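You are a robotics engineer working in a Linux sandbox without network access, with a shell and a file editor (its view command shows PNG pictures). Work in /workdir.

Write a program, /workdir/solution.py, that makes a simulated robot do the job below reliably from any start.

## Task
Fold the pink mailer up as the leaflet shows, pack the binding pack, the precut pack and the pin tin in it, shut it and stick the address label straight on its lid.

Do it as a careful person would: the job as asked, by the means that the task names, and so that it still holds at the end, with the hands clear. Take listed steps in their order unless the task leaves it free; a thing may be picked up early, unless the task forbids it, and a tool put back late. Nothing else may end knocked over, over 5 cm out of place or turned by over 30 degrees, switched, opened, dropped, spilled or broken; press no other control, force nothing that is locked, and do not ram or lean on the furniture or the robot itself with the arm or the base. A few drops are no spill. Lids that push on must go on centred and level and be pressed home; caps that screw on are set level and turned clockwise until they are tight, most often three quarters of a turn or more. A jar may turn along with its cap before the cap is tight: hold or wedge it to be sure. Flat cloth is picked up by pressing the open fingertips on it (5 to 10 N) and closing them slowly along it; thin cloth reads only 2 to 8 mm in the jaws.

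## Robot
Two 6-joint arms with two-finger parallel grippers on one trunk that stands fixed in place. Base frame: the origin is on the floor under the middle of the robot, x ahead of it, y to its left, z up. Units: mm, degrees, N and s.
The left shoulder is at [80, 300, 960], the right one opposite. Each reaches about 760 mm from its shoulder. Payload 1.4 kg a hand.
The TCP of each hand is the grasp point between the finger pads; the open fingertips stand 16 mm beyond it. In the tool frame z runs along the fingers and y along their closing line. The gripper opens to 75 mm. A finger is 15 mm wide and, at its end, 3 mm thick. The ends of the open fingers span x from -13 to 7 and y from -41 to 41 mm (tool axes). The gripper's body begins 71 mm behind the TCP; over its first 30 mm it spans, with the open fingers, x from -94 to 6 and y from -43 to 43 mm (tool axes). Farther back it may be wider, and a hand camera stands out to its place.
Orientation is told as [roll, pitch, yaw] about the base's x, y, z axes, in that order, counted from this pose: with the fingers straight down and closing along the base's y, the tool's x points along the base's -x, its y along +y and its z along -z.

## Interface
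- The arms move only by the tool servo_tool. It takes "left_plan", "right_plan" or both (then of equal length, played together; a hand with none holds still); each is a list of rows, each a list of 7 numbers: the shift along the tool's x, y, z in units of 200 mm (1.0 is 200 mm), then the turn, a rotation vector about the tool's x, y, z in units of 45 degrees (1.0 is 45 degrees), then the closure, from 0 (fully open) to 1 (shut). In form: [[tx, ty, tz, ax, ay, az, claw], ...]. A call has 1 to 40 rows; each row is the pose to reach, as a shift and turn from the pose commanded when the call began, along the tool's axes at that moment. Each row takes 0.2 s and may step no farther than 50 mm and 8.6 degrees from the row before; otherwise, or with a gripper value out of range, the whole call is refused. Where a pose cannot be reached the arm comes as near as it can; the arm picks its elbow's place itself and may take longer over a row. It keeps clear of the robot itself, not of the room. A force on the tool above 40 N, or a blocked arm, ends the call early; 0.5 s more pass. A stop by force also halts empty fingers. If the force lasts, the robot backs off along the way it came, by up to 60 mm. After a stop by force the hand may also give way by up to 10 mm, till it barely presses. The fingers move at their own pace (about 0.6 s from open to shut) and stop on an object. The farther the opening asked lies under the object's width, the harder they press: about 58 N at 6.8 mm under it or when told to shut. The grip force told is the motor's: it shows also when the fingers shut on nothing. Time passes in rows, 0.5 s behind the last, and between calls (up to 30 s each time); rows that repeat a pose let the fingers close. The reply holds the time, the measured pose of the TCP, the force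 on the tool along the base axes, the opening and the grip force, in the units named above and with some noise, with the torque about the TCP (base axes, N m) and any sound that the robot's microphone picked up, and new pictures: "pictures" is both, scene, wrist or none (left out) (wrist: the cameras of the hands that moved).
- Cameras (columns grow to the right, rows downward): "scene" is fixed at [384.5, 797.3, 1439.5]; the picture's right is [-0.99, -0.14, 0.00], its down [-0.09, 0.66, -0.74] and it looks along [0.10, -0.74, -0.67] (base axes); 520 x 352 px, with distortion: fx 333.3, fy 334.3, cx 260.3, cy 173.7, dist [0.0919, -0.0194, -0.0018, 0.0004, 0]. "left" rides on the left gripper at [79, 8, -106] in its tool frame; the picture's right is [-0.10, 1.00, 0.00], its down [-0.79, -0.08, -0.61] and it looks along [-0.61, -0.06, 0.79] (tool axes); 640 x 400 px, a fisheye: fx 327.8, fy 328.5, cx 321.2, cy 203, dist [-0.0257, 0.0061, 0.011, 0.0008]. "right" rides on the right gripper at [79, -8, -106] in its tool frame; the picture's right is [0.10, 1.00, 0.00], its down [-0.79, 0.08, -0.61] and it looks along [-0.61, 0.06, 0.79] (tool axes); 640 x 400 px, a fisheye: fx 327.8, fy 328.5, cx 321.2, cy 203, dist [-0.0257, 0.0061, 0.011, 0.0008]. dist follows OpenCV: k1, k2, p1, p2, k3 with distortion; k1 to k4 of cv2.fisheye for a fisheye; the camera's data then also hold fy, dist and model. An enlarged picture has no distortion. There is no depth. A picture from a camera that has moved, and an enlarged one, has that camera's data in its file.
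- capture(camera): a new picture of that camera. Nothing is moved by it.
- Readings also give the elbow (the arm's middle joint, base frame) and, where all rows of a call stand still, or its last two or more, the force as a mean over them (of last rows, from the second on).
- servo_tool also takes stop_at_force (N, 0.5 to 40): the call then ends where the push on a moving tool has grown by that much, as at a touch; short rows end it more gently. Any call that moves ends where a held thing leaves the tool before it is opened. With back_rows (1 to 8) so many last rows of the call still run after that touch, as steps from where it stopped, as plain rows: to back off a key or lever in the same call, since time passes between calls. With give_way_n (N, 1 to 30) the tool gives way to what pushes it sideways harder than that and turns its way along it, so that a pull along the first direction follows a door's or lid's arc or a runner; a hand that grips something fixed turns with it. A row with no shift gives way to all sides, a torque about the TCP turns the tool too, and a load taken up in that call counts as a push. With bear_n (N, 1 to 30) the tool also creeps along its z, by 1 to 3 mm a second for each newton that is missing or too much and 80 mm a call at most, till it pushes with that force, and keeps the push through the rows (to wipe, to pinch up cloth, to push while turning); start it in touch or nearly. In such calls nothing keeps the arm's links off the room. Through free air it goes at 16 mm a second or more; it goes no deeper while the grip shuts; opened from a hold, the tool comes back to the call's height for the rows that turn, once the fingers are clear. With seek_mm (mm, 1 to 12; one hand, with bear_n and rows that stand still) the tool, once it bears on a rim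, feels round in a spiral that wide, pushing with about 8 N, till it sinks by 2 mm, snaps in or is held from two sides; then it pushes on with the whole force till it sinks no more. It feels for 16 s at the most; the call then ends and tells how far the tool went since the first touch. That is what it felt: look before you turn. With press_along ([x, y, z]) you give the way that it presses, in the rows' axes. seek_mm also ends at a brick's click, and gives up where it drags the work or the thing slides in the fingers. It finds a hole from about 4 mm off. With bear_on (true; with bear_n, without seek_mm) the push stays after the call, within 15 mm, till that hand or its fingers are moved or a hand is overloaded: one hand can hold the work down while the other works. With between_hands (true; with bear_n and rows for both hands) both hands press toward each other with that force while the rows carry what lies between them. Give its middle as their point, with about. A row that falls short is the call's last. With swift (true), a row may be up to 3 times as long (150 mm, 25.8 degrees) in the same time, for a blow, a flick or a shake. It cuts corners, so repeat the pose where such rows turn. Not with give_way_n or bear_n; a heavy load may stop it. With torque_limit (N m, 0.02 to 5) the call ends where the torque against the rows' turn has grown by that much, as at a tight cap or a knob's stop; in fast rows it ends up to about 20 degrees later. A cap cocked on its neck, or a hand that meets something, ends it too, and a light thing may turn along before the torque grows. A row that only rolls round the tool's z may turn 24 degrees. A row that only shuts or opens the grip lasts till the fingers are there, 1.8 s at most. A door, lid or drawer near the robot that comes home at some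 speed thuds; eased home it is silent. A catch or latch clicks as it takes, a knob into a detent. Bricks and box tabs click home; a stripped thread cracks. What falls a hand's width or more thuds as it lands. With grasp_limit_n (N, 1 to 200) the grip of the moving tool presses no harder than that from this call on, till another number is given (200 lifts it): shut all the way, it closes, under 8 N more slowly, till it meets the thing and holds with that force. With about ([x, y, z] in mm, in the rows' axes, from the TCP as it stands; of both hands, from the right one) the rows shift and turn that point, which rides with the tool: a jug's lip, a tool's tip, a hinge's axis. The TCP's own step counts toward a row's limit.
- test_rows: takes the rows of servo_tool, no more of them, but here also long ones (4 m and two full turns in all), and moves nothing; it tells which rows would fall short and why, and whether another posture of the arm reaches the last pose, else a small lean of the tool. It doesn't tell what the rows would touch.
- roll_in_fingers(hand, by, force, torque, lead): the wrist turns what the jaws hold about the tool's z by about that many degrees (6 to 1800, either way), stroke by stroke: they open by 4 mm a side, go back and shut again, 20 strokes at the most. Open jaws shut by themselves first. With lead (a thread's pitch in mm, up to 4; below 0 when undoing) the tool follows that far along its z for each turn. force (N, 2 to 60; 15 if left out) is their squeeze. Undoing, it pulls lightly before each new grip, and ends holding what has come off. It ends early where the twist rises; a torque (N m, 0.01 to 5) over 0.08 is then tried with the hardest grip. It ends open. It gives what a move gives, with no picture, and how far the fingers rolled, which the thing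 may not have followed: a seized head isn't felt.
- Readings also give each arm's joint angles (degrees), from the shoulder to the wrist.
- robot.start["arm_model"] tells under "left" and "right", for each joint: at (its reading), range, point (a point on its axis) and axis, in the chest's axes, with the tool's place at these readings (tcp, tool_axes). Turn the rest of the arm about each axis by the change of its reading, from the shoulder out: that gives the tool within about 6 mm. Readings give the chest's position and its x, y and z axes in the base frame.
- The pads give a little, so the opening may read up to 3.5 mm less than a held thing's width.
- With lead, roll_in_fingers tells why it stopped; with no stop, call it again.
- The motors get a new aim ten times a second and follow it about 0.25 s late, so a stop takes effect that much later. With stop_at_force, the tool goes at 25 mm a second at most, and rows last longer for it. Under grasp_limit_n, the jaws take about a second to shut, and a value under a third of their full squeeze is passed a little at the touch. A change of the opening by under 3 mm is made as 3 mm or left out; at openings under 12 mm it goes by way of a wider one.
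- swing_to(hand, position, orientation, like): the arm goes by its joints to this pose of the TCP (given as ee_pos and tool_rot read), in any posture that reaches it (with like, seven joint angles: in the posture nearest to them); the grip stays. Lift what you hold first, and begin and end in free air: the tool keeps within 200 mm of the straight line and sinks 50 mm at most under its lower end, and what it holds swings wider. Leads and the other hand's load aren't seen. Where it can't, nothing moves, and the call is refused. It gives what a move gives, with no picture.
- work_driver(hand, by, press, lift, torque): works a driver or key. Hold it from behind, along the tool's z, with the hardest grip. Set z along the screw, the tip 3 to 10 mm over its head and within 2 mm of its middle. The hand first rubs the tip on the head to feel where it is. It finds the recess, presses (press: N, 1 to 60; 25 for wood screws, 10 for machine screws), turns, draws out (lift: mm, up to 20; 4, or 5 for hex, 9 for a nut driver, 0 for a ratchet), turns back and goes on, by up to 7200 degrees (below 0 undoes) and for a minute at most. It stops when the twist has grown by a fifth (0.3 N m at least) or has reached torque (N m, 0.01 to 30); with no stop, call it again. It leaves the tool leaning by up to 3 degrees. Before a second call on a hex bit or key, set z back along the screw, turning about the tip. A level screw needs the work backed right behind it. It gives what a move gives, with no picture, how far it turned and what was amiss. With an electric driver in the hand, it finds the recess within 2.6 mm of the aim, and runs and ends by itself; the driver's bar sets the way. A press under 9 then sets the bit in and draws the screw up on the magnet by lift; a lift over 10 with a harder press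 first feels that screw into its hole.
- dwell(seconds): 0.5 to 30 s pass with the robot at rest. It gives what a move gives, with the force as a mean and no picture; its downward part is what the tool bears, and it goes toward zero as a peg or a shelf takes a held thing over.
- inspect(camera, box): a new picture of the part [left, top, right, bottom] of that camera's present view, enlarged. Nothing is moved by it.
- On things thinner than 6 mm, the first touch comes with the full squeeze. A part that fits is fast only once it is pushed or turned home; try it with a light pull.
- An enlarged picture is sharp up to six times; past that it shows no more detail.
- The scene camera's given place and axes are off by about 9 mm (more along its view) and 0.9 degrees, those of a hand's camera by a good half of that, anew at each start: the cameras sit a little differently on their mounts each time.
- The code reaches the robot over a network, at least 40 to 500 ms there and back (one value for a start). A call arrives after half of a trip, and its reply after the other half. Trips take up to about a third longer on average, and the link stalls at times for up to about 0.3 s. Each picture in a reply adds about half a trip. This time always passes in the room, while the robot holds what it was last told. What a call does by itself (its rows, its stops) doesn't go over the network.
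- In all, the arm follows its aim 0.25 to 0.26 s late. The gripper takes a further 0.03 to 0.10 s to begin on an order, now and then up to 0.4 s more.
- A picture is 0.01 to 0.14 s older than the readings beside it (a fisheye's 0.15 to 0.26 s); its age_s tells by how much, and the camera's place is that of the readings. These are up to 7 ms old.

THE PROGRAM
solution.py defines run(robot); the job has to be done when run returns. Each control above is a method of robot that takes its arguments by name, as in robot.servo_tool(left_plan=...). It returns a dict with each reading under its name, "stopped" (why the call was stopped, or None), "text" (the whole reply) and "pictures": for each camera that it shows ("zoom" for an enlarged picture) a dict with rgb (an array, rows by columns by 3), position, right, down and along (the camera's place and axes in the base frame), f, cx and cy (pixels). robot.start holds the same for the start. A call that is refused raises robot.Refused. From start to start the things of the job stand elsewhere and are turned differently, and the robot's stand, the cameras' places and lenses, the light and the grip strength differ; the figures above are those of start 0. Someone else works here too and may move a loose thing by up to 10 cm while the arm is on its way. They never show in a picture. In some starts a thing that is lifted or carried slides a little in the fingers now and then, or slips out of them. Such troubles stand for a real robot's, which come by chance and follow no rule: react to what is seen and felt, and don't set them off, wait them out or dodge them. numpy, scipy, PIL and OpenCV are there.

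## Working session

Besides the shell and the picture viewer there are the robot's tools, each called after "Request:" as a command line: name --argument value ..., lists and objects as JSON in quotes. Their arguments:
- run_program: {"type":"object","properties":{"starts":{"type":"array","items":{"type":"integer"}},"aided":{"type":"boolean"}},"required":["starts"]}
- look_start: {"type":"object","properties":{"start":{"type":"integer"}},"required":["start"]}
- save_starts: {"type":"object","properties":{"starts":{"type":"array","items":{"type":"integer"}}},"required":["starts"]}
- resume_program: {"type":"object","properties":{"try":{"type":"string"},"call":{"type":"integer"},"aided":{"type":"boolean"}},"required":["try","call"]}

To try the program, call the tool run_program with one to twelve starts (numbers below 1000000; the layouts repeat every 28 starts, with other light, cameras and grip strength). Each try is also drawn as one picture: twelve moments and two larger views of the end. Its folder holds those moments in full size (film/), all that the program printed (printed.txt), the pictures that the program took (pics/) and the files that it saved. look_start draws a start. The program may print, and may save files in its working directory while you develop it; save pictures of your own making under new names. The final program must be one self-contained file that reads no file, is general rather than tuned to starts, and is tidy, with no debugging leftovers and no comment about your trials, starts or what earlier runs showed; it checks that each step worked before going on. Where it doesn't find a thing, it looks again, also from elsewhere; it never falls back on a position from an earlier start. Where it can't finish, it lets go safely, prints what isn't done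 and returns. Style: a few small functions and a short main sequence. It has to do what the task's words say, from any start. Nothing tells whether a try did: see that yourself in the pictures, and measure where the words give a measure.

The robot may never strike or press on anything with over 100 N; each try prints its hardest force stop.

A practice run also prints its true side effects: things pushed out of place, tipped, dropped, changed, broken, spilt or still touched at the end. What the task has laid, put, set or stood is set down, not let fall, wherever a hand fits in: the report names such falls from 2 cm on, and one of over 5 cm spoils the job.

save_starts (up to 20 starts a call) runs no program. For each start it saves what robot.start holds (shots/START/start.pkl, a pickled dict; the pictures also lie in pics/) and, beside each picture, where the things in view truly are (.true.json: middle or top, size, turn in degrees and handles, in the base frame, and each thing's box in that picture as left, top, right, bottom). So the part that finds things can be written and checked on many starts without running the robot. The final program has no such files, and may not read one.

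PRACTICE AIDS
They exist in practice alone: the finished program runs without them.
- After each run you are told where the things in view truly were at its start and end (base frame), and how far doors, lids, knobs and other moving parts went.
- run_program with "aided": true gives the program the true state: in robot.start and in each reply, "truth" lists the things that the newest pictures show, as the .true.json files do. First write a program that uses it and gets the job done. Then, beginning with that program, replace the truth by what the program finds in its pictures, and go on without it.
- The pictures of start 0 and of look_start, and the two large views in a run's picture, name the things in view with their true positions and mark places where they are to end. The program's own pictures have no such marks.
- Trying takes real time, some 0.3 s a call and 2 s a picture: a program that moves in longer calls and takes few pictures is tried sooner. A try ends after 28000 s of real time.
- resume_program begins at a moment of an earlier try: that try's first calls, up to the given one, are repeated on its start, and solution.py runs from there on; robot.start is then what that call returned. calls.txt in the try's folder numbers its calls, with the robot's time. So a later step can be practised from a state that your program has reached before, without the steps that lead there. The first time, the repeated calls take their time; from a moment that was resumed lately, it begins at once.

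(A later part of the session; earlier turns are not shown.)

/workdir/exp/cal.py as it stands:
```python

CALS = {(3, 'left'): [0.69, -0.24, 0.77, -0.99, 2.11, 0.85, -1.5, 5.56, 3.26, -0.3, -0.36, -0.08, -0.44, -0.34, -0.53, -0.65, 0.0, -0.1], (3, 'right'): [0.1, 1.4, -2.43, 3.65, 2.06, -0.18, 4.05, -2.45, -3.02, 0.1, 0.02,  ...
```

```bash
cd /workdir && ls && cat exp/steps.py && cat exp/e22.py
```

```text
__pycache__
calib1.pkl
calib2.pkl
edges.pkl
exp
pics
runs
shots
solution.py
spheres.pkl
src
start0
tools
view
EDGE = 300
OTHER = {'left': 'right', 'right': 'left'}
SPOTS = [(s * u, v) for s in (1, -1) for u, v in ((124, 0), (115, 86), (115, -86), (110, 185), (50, -90), (50, 180), (60, 0))]

def aim(h, az, tilt, roll, rake=0):
    return lean(box.yaw + 90 - SIDE[h] * (90 - az), tilt, SIDE[h] * roll) @ rot((0, 1, 0), -rake)

def spot(h, u, v, w):
    return box.W(-SIDE[h] * u, v, w)

def between(M0, M1, t, centre=(0, 0, 0)):
    turn = rotvec(M1[:3, :3] @ M0[:3, :3].T)[2]
    c0, c1 = apply(M0, centre), apply(M1, centre)
    return pose(c0 + (c1 - c0) * t, rot(UP, turn * t) @ M0[:3, :3]) @ pose(-np.array(centre, float))

def slide_step(g, M1):
    n = int(max(np.linalg.norm(apply(M1, p) - box.W(*p)) for p in ((-130, 0, 0), (130, 0, 0))) / 30) + 2
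    Ms = [between(box.M, M1, t, (0, 55, 0)) for t in np.linspace(0, 1, n)]
    R = {h: lean(-25 * SIDE[h], -3, 0) for h in SIDE}
    kw = dict(bear_n=1.5, press_along=[float(v) for v in R['left'].T @ -UP])
    tracks = [[apply(M, (*s, 0)) for M in Ms] for s in SPOTS]
    good = {h: [t for t in tracks if min(p[0] for p in t) > EDGE + 35 and min(ik(h, at(p, R[h]))[1] for p in (t[0], t[-1])) > 8] for h in SIDE}
    a, b = max(((a, b) for a in good['left'] for b in good['right']), key=lambda ab: min(p[1] - q[1] for p, q in zip(*ab)))
    track = {'left': a, 'right': b}
    p = {h: track[h][0].copy() for h in SIDE}
    for h in SIDE: g.ttravel(h, at(p[h] + 60 * UP, R[h]), claw=1)
    way(g, {h: [(at(p[h] + 15 * UP, R[h]), 0), (at(p[h], R[h]), 0)] for h in SIDE}, step=15)
    way(g, {h: [(at(p[h], R[h]), 0)] for h in SIDE}, hold=5, **kw)
    offset = {h: g.tip(h) - p[h] for h in SIDE}
    for k in range(1, n + 8):
        lag = {h: (track[h][min(k, n - 1)] + offset[h] - g.tip(h)) * (1, 1, 0) for h in SIDE}
        if k >= n and max(np.linalg.norm(e) for e in lag.values()) < 4: break
        p = {h: p[h] + lag[h] * min(0.8, 35 / np.linalg.norm(lag[h])) for h in SIDE}
        way(g, {h: [(at(p[h], R[h]), 0)] for h in SIDE}, step=4, hold=1, **kw)
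    say('   calls', k, n, lag)
    way(g, {h: [(at(track[h][-1] + 5 * UP, R[h]), 0), (at(track[h][-1] + 70 * UP, R[h]), 0)] for h in SIDE}, step=15)
    for h in SIDE: g.swing(h, lifted(g.cmd[h], 10))
    box.M = M1

def slide_to(g, goal, tol=15):
    for _ in range(6):
        c = vec(0, 55, 0)
        miss = max(np.linalg.norm(apply(goal, p) - box.W(*p)) for p in ((-100, -100, 0), (100, 100, 0)))
        if miss < tol: return
        slide_step(g, between(box.M, goal, min(1.08, 200 / miss), c)); observe(g, f'slid {miss:.0f}')

def front_wall(g, u=45, tilt0=12):
    H = at(spot('left', 50, 42, 3), aim('left', 0, 42, 0))
    press(g, 'left', H, 24); observe(g, 'held')
    h = 'right'; C = Crease(box.M, 'front', u); L = 61.3; depth = 75 * np.sin(np.radians(tilt0)) - 4
    def W(p, tilt, gap, F=(0, 0, 0)):
        R = lean(C.az, tilt, 90) @ rot((0, 1, 0), -15); e = low_point(R, gap)
        return load(h, at(p, R, e), vec(*F), e), gap
    g.ttravel(h, W(C.p(L + 6, 70), tilt0, 75)[0], claw=0)
    go(g, h, W(C.p(L + 6, -depth), tilt0, 75), step=12, hold=1)
    def arc(a):
        tilt, gap = np.interp(a, (0, 50), (tilt0, 22)), np.interp(a, (20, 90), (75, 30))
        e = C.arc(a, L) + depth * lean(C.az, tilt)[:, 2] if a < 68 else C.arc(a, L - depth)
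        return W(e, tilt, gap, -np.interp(a, (0, 40, 70, 100), (6, 5, 3, 1.5)) * C.dir(a) + np.interp(a, (0, 140), (1.2, 2.2)) * C.dir(a + 90))
    go(g, h, W(C.p(L, -depth), tilt0, 75, -6 * C.x), step=6, hold=1)
    go(g, h, *[arc(a) for a in range(0, 40, 2)]); observe(g, '40'); g.look('', [330, 110, 570, 260], h)
    go(g, h, *[arc(a) for a in range(40, 145, 4)], hold=1); observe(g, 'peak', front=138)
    g.call('dwell', seconds=30)
    go(g, h, *[W(C.arc(a, L - 12), 18, 30) for a in range(140, 69, -10)]); observe(g, 'free', front=85)
    T = hold_pose(box.F('front', front=88), (62, -90), (-np.sin(np.radians(25)), np.cos(np.radians(25))), -1)
    go(g, h, (T, 30), step=15, hold=1); go(g, h, (T, 0), hold=4); g.rep(h, 'grip'); audit('grip', h, [(T, 0, {})])
    unpress(g, 'left', H, 100); observe(g, 'gripped', front=88)
    box.G = inv(box.M) @ T

def carry(g, h, M1, **kw):
    go(g, h, *[lifted(between(box.M, M1, t) @ box.G, 3 * (t < 1)) for t in np.linspace(0.1, 1, 10)], hold=2, **kw)
    box.M = M1

def bearing(h, force=8):
    return load(h, box.M @ box.G, (0, 0, -force))

def tipped(h, roll, pitch, pivot=150):
    """The mailer's pose with the side of this hand and the back raised."""
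    s = SIDE[h]
    return box.M @ about(vec(s * pivot, 0, 0), (0, s, 0), roll) @ about(vec(0, -58.5, 0), (1, 0, 0), pitch)

LID_GRIP = hold_pose(np.eye(4), (-55, 212), (np.cos(np.radians(13)), -np.sin(np.radians(13))), -1)
def lid_hand(M, back, lid): return M @ panel_poses({'back': back, 'lid': lid})['lid'] @ LID_GRIP

def take_lid(g):
    h, o = 'left', 'right'
    M0 = box.M; up = tipped(h, 16, 5); T = lid_hand(up, 0, 0)
    g.ttravel(h, lifted(backed(T, 90), 60), claw=0.3)
    go(g, o, up @ box.G, step=10, hold=2); observe(g, 'tipped'); box.M = M0
    go(g, h, backed(T, 90), T, step=20, hold=1)
    go(g, h, (T, 0), hold=4); g.rep(h, 'lid grip')

def back_wall(g, peak=166):
    h, o = 'left', 'right'; M0 = box.M
    ts = np.linspace(0.1, 1, 10)
    Ms = [tipped(h, 16 * (1 - t * t), 5 * (1 - t)) for t in ts]
    way(g, {h: [(lid_hand(M, 35 * t, 5 * t), 0) for M, t in zip(Ms, ts)], o: [(M @ box.G, 0) for M in Ms]})
    go(g, o, bearing(o, 12), step=10); observe(g, 'raised', back=50); box.M = M0
    D = [box.D(0, 1, 0), UP]; f = None
    for keys in ([(45, 0), (55, -10)], [(65, -22), (75, -35)], [(90, -50), (105, -60), (120, -68), (135, -74)], [(150, -80), (peak - 6, -84), (peak, -86)]):
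        f = steer(g, h, [(lid_hand(M0, b, l), 0, D) for b, l in keys], f, tol=6); observe(g, str(keys[-1])); box.M = M0
    g.call('dwell', seconds=30)
    steer(g, h, [(lid_hand(M0, b, l), 0, D) for b, l in [(150, -72), (130, -56), (110, -40), (97, -25)]], tol=6); observe(g, 'back'); box.M = M0
    T = lid_hand(M0, 92, -30)
    go(g, h, T, (T, 50), hold=2); go(g, h, backed(T, 100)); observe(g, 'free', back=88, lid=-33); need('back', 80, 100)

def ear(g, h, wall, peak=150, r=40, dwell=0):
    name = f'{h} {wall} ear'
    C = Crease(box.M, name, {'front': -58.5 - 32, 'back': 58.5 + 16}[wall], box.angles)
    def R(a):
        if wall == 'back': return aim(h, *(vec(-8, 50, 80) + vec(45, -5, 25) * max(a, 0) / 150))
        return aim(h, -12, 45, 15)
    def T(a, behind=5): return at(C.arc(a, r, behind), R(a))
    a0 = box.angles.get(name, 0)
    start = at(C.arc(a0, r + 8, 22) if a0 < 30 else C.arc(a0, r, 14), R(a0)); entry = [backed(start, 60), start]
    angles = np.linspace(a0, peak, int((peak - a0) / 17) + 2)
    leave = [T(peak - 30), T(100), T(65), backed(T(65), 70)]
    audit(name, h, [(backed(entry[1], d), 0, {}) for d in (0, 30, 60, 90)]); audit(name, h, [(T(a), 0, {name: a}) for a in angles])
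    g.ttravel(h, lifted(entry[0], 40), claw=1)
    go(g, h, *entry, step=20); M0 = box.M
    steer(g, h, [(T(a), 0, [C.dir(a + 90)]) for a in (*angles, peak)], limit=4); observe(g, name); box.M = M0
    for _ in range(dwell): g.call('dwell', seconds=30)
    go(g, h, *leave, lifted(leave[-1], 40)); observe(g, 'free', **{name: 85}); box.M = M0; need(name, 65, 100)

def chain_pose(h, C, outer, top, r, tilt, rake, gap, lead):
    p = C.arc(outer, 62) + 4.7 * C.dir(outer + top / 2) + r * C.dir(outer + top) - 1.5 * C.dir(outer + top + 90)
    R = aim(h, 0, tilt, 90, rake); e = vec(1, -SIDE[h] * (gap / 2 + lead), 18)
    return at(p, R, e), gap, [C.dir(outer + top + 90), C.dir(outer + top)]

def under_chain(g, h):
    o = OTHER[h]; M0 = box.M
    C = Crease(M0, h + ' outer', -12)
    under = at(C.p(107, 6), aim(h, 0, 50, 90))
    outside = at(C.p(150, 12), aim(h, 0, 50, 90))
    g.ttravel(h, lifted(outside, 80), claw=1)
    go(g, h, outside, step=20)
    go(g, o, tipped(h, 8, 2, 150 if h == 'left' else 93) @ box.G, step=10, hold=2); observe(g, 'tipped'); box.M = M0
    go(g, h, under, step=15)
    way(g, {h: [chain_pose(h, C, 14, 3, 42, 50, 0, 0, 3)[:2], chain_pose(h, C, 26, 10, 41, 50, 3, 0, 3)[:2]], o: [(M0 @ box.G, 0), (bearing(o), 0)]}, step=10); observe(g, 'lifted'); box.M = M0

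def roll_chain(g, h):
    M0 = box.M; C = Crease(M0, h + ' outer', -12)
    keys = np.array([(45, 20, 38, 50, 5, 0, 3), (90, 45, 33, 40, 20, 10, 3), (90, 90, 40, 15, 25, 58, 1.5), (90, 130, 47, 5, 25, 54, 0), (90, 165, 53, 2, 25, 26, 0)], float)
    f = None; least = []
    for a, b in zip(keys, keys[1:]):
        ks = [a + (b - a) * t for t in (0.25, 0.5, 0.75, 1)]
        path = [chain_pose(h, C, *k) for k in ks]
        least += [(*p[:2], {h + ' outer': k[0], h + ' top': k[1] / 2, h + ' inner': k[1] / 2}) for p, k in zip(path, ks)]
        f = steer(g, h, path, f, limit=4, step=12); observe(g, str(b[:2])); box.M = M0
    audit('side wall', h, least)
    T = lambda z: at(C.p(-2.4, z), aim(h, 0, 0, 90, 25))
    go(g, h, (T(18), 0), hold=6, grasp_limit_n=5); g.rep(h, 'pinch')
    for F in (8, 12, 15):
        r = go(g, h, (load(h, T(12), (0, 0, -F)), 0), step=4, hold=3)
        if 'click' in r.get('heard', ''): break
    observe(g, 'pinched', **{h + ' outer': 90, h + ' top': 90, h + ' inner': 90}); need(h + ' top', 83, 97)
    go(g, h, (T(10), 0), (T(10), 20), (T(25), 20), hold=1)
    return T(25)

def side_grip(h): return inv(box.M) @ at(Crease(box.M, h + ' outer', -12).p(-2.4, 25), aim(h, 0, 0, 90, 25))

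def side_wall(g, h):
    under_chain(g, h)
    return roll_chain(g, h)
RESUME = (44, 288)
def main(g):
    box.G = side_grip('left')
    ear(g, 'right', 'front', 150, dwell=1)
    ear(g, 'right', 'front', 150, dwell=4)
    ear(g, 'right', 'back', 172, dwell=1)
    T = side_wall(g, 'right')
    go(g, 'right', lifted(T, 100))
    T = box.M @ box.G
    go(g, 'left', T, (T, 25), hold=2); go(g, 'left', lifted(T, 100)); observe(g, 'up'); g.look('', None, 'left'); g.look('', None, 'right')
```

```bash
cd /workdir && cat src/dev2.py src/dev3.py src/dev4.py && cat tools/x.sh tools/o.sh
```

```text
exec(open('/workdir/exp/cal.py').read())
Q0 = vec(35, 35, 90, 45, 90, 0)
TIP = vec(1, 0, 18)
UP = vec(0, 0, 1)
np.set_printoptions(precision=1, suppress=True, linewidth=200)
LOGF = open('out.txt', 'w')
def say(*a):
    print(*a, file=LOGF, flush=True)

def axes(z, x=None, y=None):
    z = unit(z)
    if x is None:
        x = np.cross(y, z)
    x = unit(x - (np.asarray(x, float) @ z) * z)
    return np.column_stack([x, np.cross(z, x), z])

def lean(az, tilt, roll=0):
    """Fingers lean by tilt towards azimuth az; roll 0: camera under/behind, 180: camera on top."""
    return rot(UP, az) @ rot((0, 1, 0), -tilt) @ rot(UP, roll) @ DOWN

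def at(p, R, point=TIP):
    return pose(np.asarray(p, float) - R @ point, R)

class Rig2(Rig):
    def __init__(self, robot, start):
        Rig.__init__(self, robot)
        self.cal = {h: np.array(CALS[start, h]) for h in SIDE}
        self.parts = {}
        self.note(robot.start)
    def note(self, r):
        for t in r.get('truth') or []:
            self.parts[t['name'].replace('pink mailer ', '')] = t
    def call(self, name, **kw):
        r = Rig.call(self, name, **kw)
        self.note(r)
        odd = [k for k in r if not k.startswith(('left', 'right', 'chest')) and k not in ('stopped', 'text', 'time_s', 'truth', 'pictures', 'taken') and 'stopped' not in k]
        if odd and name != 'inspect': say(f'  [{self.n}] ***', {k: r[k] for k in odd})
        return r
    def dq(self, h, q):
        x = self.cal[h]
        return x[:6] + x[12:18] * np.radians(q - Q0)
    def rd(self, h, T):
        q, m = ik(h, T)
        if m < -6: say('  UNREACH', h, q, m); raise Abort()
        return joint_frames(h, q - self.dq(h, q - self.dq(h, q)))[2]
    def true(self, h, T=None):
        q = ik(h, self.read(h) if T is None else T)[0]
        return joint_frames(h, q + self.dq(h, q))[2]
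    def tgo(self, h, *Ts, **kw):
        return self.go(h, *[self.rd(h, T) for T in Ts], **kw)
    def ttravel(self, h, *Ts, **kw):
        self.travel(h, *[self.rd(h, T) for T in Ts], **kw)
        return self.swing(h, self.cmd[h])
    def tip(self, h, point=TIP):
        return apply(self.true(h), point)
    def rep(self, h, tag='', point=TIP):
        say(f'[{self.n}] {tag} {h} tip', self.tip(h, point), 'aim', apply(self.true(h, self.cmd[h]), point), 'F', self.last[h + '_wrist_force'], 'gap', self.last[h + '_finger_gap'],
            [k + ':' + str(self.last[k]) for k in self.last if 'sound' in k or 'hear' in k])
    def angles(self, r, tag=''):
        T = r.get('truth') or []
        m = [(t['centre'], t['yaw'], t['tilt']) for t in T if t['name'] == 'pink mailer']
        say(f'[{self.n}] {tag}', m, {t['name'][12:]: t['now'] for t in T if 'now' in t and abs(t['now']) > 0})
    def look(self, tag='', box=None, cam='scene'):
        r = self.call('inspect', camera=cam, box=box) if box else self.call('capture', camera=cam)
        self.angles(r, tag)
        return r
    def M(self):
        m = self.parts['pink mailer']
        return pose((m['centre'][0], m['centre'][1], 740), rot(UP, m['yaw']))

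STIFF = vec(80, 80, 80, 15, 10, 10)

def load(h, T, force, point=TIP):
    """The pose to aim at so that the soft arm, with the tool at T, pushes with this force at this point of the tool."""
    q = ik(h, T)[0]
    P_, A_, _ = joint_frames(h, q)
    torque = (A_ * np.cross((apply(T, point) - P_) / 1000, force)).sum(1)
    return joint_frames(h, q + np.degrees(torque / STIFF))[2]

def low_point(R, gap):
    e = vec(1, gap / 2, 18)
    return e * (1, -1, 1) if (R @ e)[2] > (R @ (e * (1, -1, 1)))[2] else e

def resume(g, run, n):
    import glob
    L = pickle.load(open(glob.glob(f'/workdir/runs/{run:03d}_*')[0] + '/log.pkl', 'rb'))
    L = [e for e in L if e[0] <= n]
    for e in L:
        g.note(e[3])
        for h in SIDE:
            if h + '_plan' in e[2] and e[1] == 'servo_tool': g.claw[h] = e[2][h + '_plan'][-1][6]
    g.cmd = {h: L[-1][4][h].copy() for h in SIDE}
    g.log = [(e[0], e[1], e[2], {k: v for k, v in e[3].items() if k != 'pictures'}, e[4]) for e in L]
    g.n = n

class Abort(Exception): pass

def way(g, paths, step=30.0, turn=7.0, hold=0, **kw):
    """paths: hand -> list of (true pose, gap mm or None); equal lengths."""
    hands = list(paths)
    prev = {h: (g.cmd[h], g.claw[h]) for h in hands}
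    seq = {h: [] for h in hands}
    for k in range(len(paths[hands[0]])):
        goal = {h: (g.rd(h, paths[h][k][0]), prev[h][1] if paths[h][k][1] is None else 1 - paths[h][k][1] / 75) for h in hands}
        n = 1
        for h in hands:
            D = inv(prev[h][0]) @ goal[h][0]
            n = max(n, int(np.ceil(max(np.linalg.norm(D[:3, 3]) / step, np.linalg.norm(rotvec(D[:3, :3])) / turn))))
        for h in hands:
            D = inv(prev[h][0]) @ goal[h][0]
            rv = np.radians(rotvec(D[:3, :3]))
            seq[h] += [(prev[h][0] @ pose(D[:3, 3] * i / n, Rotation.from_rotvec(rv * i / n).as_matrix()), prev[h][1] + (goal[h][1] - prev[h][1]) * i / n) for i in range(1, n + 1)]
        prev = goal
    for h in hands:
        seq[h] += [seq[h][-1]] * hold
    for a in range(0, len(seq[hands[0]]), 40):
        plans = {}
        for h in hands:
            plans[h + '_plan'] = [[float(v) for v in (*(inv(g.cmd[h]) @ T)[:3, 3] / 200, *rotvec((inv(g.cmd[h]) @ T)[:3, :3]) / 45, np.clip(c, 0, 1))] for T, c in seq[h][a:a + 40]]
            g.cmd[h], g.claw[h] = seq[h][a:a + 40][-1]
        r = g.call('servo_tool', **plans, **kw)
        short = [k + ': ' + str(r[k]) for k in r if 'out of reach' in k or 'short' in k]
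        if r['stopped'] and 'held thing left' in r['stopped']:
            say('  (', r['stopped'][:70], ')')
            for h in SIDE: g.cmd[h] = g.read(h)
            return way(g, {h: paths[h][-1:] for h in hands}, step, turn, hold, **kw)
        if r['stopped'] or short:
            say('  STOPPED', r['stopped'], short); raise Abort()
    return r

def go(g, h, *items, **kw):
    return way(g, {h: [i if isinstance(i, tuple) else (i, None) for i in items]}, **kw)

def lifted(T, dz):
    return pose(T[:3, 3] + (0, 0, dz), T[:3, :3])

def backed(T, d):
    return T @ pose((0, 0, -d))

def press(g, h, T, force=15, gap=0):
    g.ttravel(h, lifted(T, 70), claw=1 - gap / 75)
    go(g, h, lifted(T, 15), step=20)
    go(g, h, T, load(h, T, (0, 0, -force)), step=10, hold=1)

def unpress(g, h, T, up=70):
    go(g, h, T, lifted(T, 15), lifted(T, up), step=20)

def slide(g, h, M0, M1, spot, yaw0, force=8, tilt=0):
    turn = (rotvec(M1[:3, :3] @ M0[:3, :3].T)[2] + 180) % 360 - 180
    p0, p1 = apply(M0, (*spot, 2)), apply(M1, (*spot, 2))
    Ts = [at(p0 + (p1 - p0) * t, lean(yaw0 + turn * t, tilt)) for t in np.linspace(0, 1, 21)]
    press(g, h, Ts[0], force, 75)
    drag = unit(p1 - p0 + 1e-6) * 0.45 * force
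    go(g, h, *[load(h, T, drag + (0, 0, -force)) for T in Ts], load(h, Ts[-1], (0, 0, -force)), step=15, hold=1)
    g.rep(h, 'slid')
    unpress(g, h, Ts[-1])

class Crease:
    """x: outward along the flat flap, y: towards the side it folds to."""
    def __init__(self, M, name, along=0, angles={}):
        parent, point, w, _ = PANELS[name]
        F = M @ panel_poses(angles)[parent]
        p = vec(*point, 1) + along * vec(abs(w[1]), abs(w[0]), 0)
        self.o, self.x, self.y = apply(F, p), F[:3, :3] @ vec(*w, 0), F[:3, 2]
        self.az = np.degrees(np.arctan2(-self.x[1], -self.x[0]))
    def dir(self, a):
        return self.x * np.cos(np.radians(a)) + self.y * np.sin(np.radians(a))
    def p(self, x, y):
        return self.o + self.x * x + self.y * y
    def arc(self, a, r, behind=0):
        return self.o + self.dir(a) * r - self.dir(a + 90) * behind

def flick(g, h, C, L, roll, top=55, gap=30):
    R = lean(C.az, 7, roll); e = low_point(R, gap)
    A = lambda p: at(p, R, e)
    arc = lambda a, N, f: load(h, A(C.arc(a, L, 1)), -N * C.dir(a) + f * C.dir(a + 90), e)
    g.ttravel(h, A(C.p(L + 8, 70)), claw=1 - gap / 75)
    go(g, h, A(C.p(L + 8, 14)), step=20)
    go(g, h, load(h, A(C.p(L + 8, -1)), (0, 0, -1.5), e), step=8)
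    go(g, h, arc(0, 7, -1.5), step=8, hold=1); g.rep(h, 'pushed', e)
    go(g, h, *[arc(a, 6, 1) for a in range(0, top + 1, 5)]); g.rep(h, 'up', e); g.look('flick', None, h)
    go(g, h, A(C.arc(top - 12, L + 20)), A(C.p(L + 25, L * 0.7)), step=12, hold=1); g.look('off', None, h)

def slide2(g, M0, M1, spots, force=6, mu=0.5, tilt=20):
    turn = (rotvec(M1[:3, :3] @ M0[:3, :3].T)[2] + 180) % 360 - 180
    mid = vec(*np.mean(list(spots.values()), 0), 0)
    c0, c1 = apply(M0, mid), apply(M1, mid)
    Ms = [pose(c0 + (c1 - c0) * t, rot(UP, turn * t) @ M0[:3, :3]) @ pose(-mid) for t in np.linspace(0, 1, 21)]
    R = {h: lean(-50 * SIDE[h], tilt) for h in SIDE}
    Ts = {h: [at(apply(M, (*spots[h], 2)), R[h]) for M in Ms] for h in SIDE}
    for h in SIDE: g.ttravel(h, lifted(Ts[h][0], 60), claw=1)
    way(g, {h: [(lifted(Ts[h][0], 15), 0)] for h in SIDE}, step=20)
    way(g, {h: [(Ts[h][0], 0), (load(h, Ts[h][0], (0, 0, -force)), 0)] for h in SIDE}, step=10, hold=1)
    g.look('pressed', None, 'left')
    way(g, {h: [(load(h, b, unit(b[:3, 3] - a[:3, 3]) * mu * force + (0, 0, -force)), 0) for a, b in zip(Ts[h], Ts[h][1:])] for h in SIDE}, step=20, hold=1)
    for h in SIDE: g.rep(h, 'slid'); say('   wanted', apply(Ts[h][-1], TIP))
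    way(g, {h: [(load(h, Ts[h][-1], (0, 0, -force)), 0), (Ts[h][-1], 0), (lifted(Ts[h][-1], 15), 0), (lifted(Ts[h][-1], 70), 0)] for h in SIDE}, step=20)

def run(robot):
    g = Rig2(robot, START)
    if RESUME: resume(g, *RESUME)
    try:
        main(g)
    except Abort:
        say('ABORT')
    finally:
        g.save()

START, RESUME, B = 19, None, [160, 100, 400, 340]

# ---- believed state + dry run ----
class Box:
    M = None
    angles = {}
    def W(self, *p): return apply(self.M, p)
    def D(self, *p): return self.M[:3, :3] @ vec(*p)
    @property
    def yaw(self): return np.degrees(np.arctan2(self.M[1, 0], self.M[0, 0]))
    def F(self, name, **over): return self.M @ panel_poses({**self.angles, **over})[name]
box = Box()
NAMES = {'front wall': 'front', 'back wall': 'back', 'tuck flap': 'tuck', 'lid': 'lid'}
for s_ in ('left', 'right'):
    NAMES.update({s_ + ' outer wall': s_ + ' outer', s_ + ' wall top': s_ + ' top', s_ + ' inner wall': s_ + ' inner', s_ + ' front ear': s_ + ' front ear', s_ + ' back ear': s_ + ' back ear', s_ + ' lid wing': s_ + ' wing'})
DRY = False

def MM(x, y, yaw): return pose((x, y, 740), rot(UP, yaw))

def sync(g):
    box.M = g.M(); box.angles = {NAMES[k]: t['now'] for k, t in g.parts.items() if k in NAMES}

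def observe(g, tag='', cam='scene', **expect):
    if DRY:
        box.angles = {**box.angles, **{k.replace('_', ' '): v for k, v in expect.items()}}
        return
    r = g.call('inspect', camera='scene', box=B) if cam == 'scene' else g.call('capture', camera=cam)
    sync(g)
    m = g.parts['pink mailer']
    seen = {NAMES.get(t['name'][12:]) for t in r.get('truth') or []}
    short = lambda k: ''.join(w[0] for w in k.split()) if ' ' in k else k
    say(f'[{g.n}] {tag}', [int(c) for c in m['centre']], int(m['yaw']), 'tilt', m['tilt'], ' '.join(f'{short(k)}{"" if k in seen else "?"}={v:.0f}' for k, v in box.angles.items() if abs(v) > 2.5) + g.__dict__.pop('steered', ''))

def hold_pose(F, point, into, flip=1):
    """Tool pose with the jaws about a panel (frame F, flat coordinates), tip at point, pointing along into."""
    return at(apply(F, (*point, 1)), F[:3, :3] @ axes(vec(*into, 0), y=vec(0, 0, flip)))

def about(p, axis, deg):
    R = rot(axis, deg)
    return pose(p - R @ p, R)

def gaps(g, h, tag='', **over):
    if DRY: say('   gaps', tag, h, card_gaps(h, g.true(h, g.cmd[h]), 75 * (1 - g.claw[h]), box.M, {**box.angles, **{k.replace('_', ' '): v for k, v in over.items()}}))

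class Fake:
    def __init__(self, start): self.start = start; self.g = None
    def reply(self):
        r = dict(self.start, stopped=None, pictures={}, truth=[])
        for h in SIDE:
            r[h + '_ee_pos'] = self.g.cmd[h][:3, 3]; r[h + '_tool_rot'] = R_to_rpy(self.g.cmd[h][:3, :3])
        return r
    def servo_tool(self, **kw):
        Ts = {}
        n = max(len(kw.get(h + '_plan', [])) for h in SIDE)
        for h in SIDE:
            rows = [pose(vec(*r[:3]) * 200, Rotation.from_rotvec(np.radians(vec(*r[3:6]) * 45)).as_matrix()) for r in kw.get(h + '_plan', [])]
            Ts[h] = [self.g.cmd[h] @ inv(rows[-1]) @ D for D in rows] if rows else [self.g.cmd[h]] * n
        s = ''
        for h in SIDE:
            if h + '_plan' in kw:
                q, m = min((ik(h, T) for T in Ts[h]), key=lambda e: e[1]); st = min(stand_gap(h, T) for T in Ts[h])
                if m < 7: s += f' {h} ik {m:.0f} q={np.round(q)}'
                if st < 20: s += f' {h} stand {st:.0f}'
        ag = min(arm_gap(a, b) for a, b in zip(Ts['left'], Ts['right']))
        if ag < 20: s += f' arms {ag:.0f}'
        if s: say(f'   !! [{self.g.n}] line {[f.lineno for f in __import__("traceback").extract_stack() if f.filename == "EXP"]}' + s)
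        return self.reply()
    def __getattr__(self, name): return lambda **kw: self.reply()

def run(robot):
    g = Rig2(robot, START)
    if isinstance(robot, Fake): robot.g = g
    if RESUME: resume(g, *RESUME)
    if 'pink mailer' in g.parts: sync(g)
    try:
        main(g)
    except Abort:
        say('ABORT')
    finally:
        if not DRY: g.save()

def audit(tag, h, items, skip=()):
    """items: (pose, gap, angles) -> least gaps per panel over a path (dry run only)."""
    if not DRY: return
    least = {}
    for T, gap, over in items:
        for k, v in card_gaps(h, T, gap, over.get('M', box.M), {**box.angles, **{k: v for k, v in over.items() if k != 'M'}}, 10).items():
            least[k] = tuple(min(a, b) for a, b in zip(v, least.get(k, v)))
    say('   audit', tag, h, least)

def compliance(h, T, point=TIP):
    P_, A_, _ = joint_frames(h, ik(h, T)[0])
    J = np.cross(A_, apply(T, point) - P_)
    return J.T @ (J / STIFF[:, None]) / 1000

def steer(g, h, items, F=None, limit=10, gain=0.7, point=TIP, extra=None, tol=99, **kw):
    """items: (pose, gap, directions); the push along these directions grows until the tip keeps up."""
    f = np.zeros(len(items[0][2])) if F is None else np.array(F, float)
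    for k, (T, gap, D) in enumerate(items):
        D = np.array(D)
        for _ in range(4):
            go(g, h, (load(h, T, f @ D + (0 if extra is None else extra[k]), point), gap), **kw)
            e = D @ (apply(T, point) - g.tip(h, point))
            if DRY: break
            f = f + gain * np.linalg.solve(D @ compliance(h, T, point) @ D.T, e)
            f *= min(1, limit / (np.linalg.norm(f) + 1e-9))
            if np.linalg.norm(e) < tol: break
    g.steered = f' e{e} f{f}'
    return f

def need(name, lo, hi):
    if not DRY and not lo <= box.angles[name] <= hi: say('  NEED', name, lo, hi); raise Abort()
#!/bin/bash
# build solution.py from the dev parts + experiment(s), and dry-run it
cd /workdir; tools/mk.sh src/kin.py src/cam.py src/blank.py src/dev_geo.py src/dev_motion.py src/dev2.py src/dev3.py src/dev4.py "$@"
mkdir -p /tmp/dry; cd /tmp/dry; python3 /workdir/tools/dry.py "$@"
#!/bin/bash
# show out.txt of the last run and build the montage
cd /workdir; R=$(ls -dt runs/* | head -1); cat $R/out.txt; rm -f view/a.png; python3 tools/lp.py $R "$@"
```

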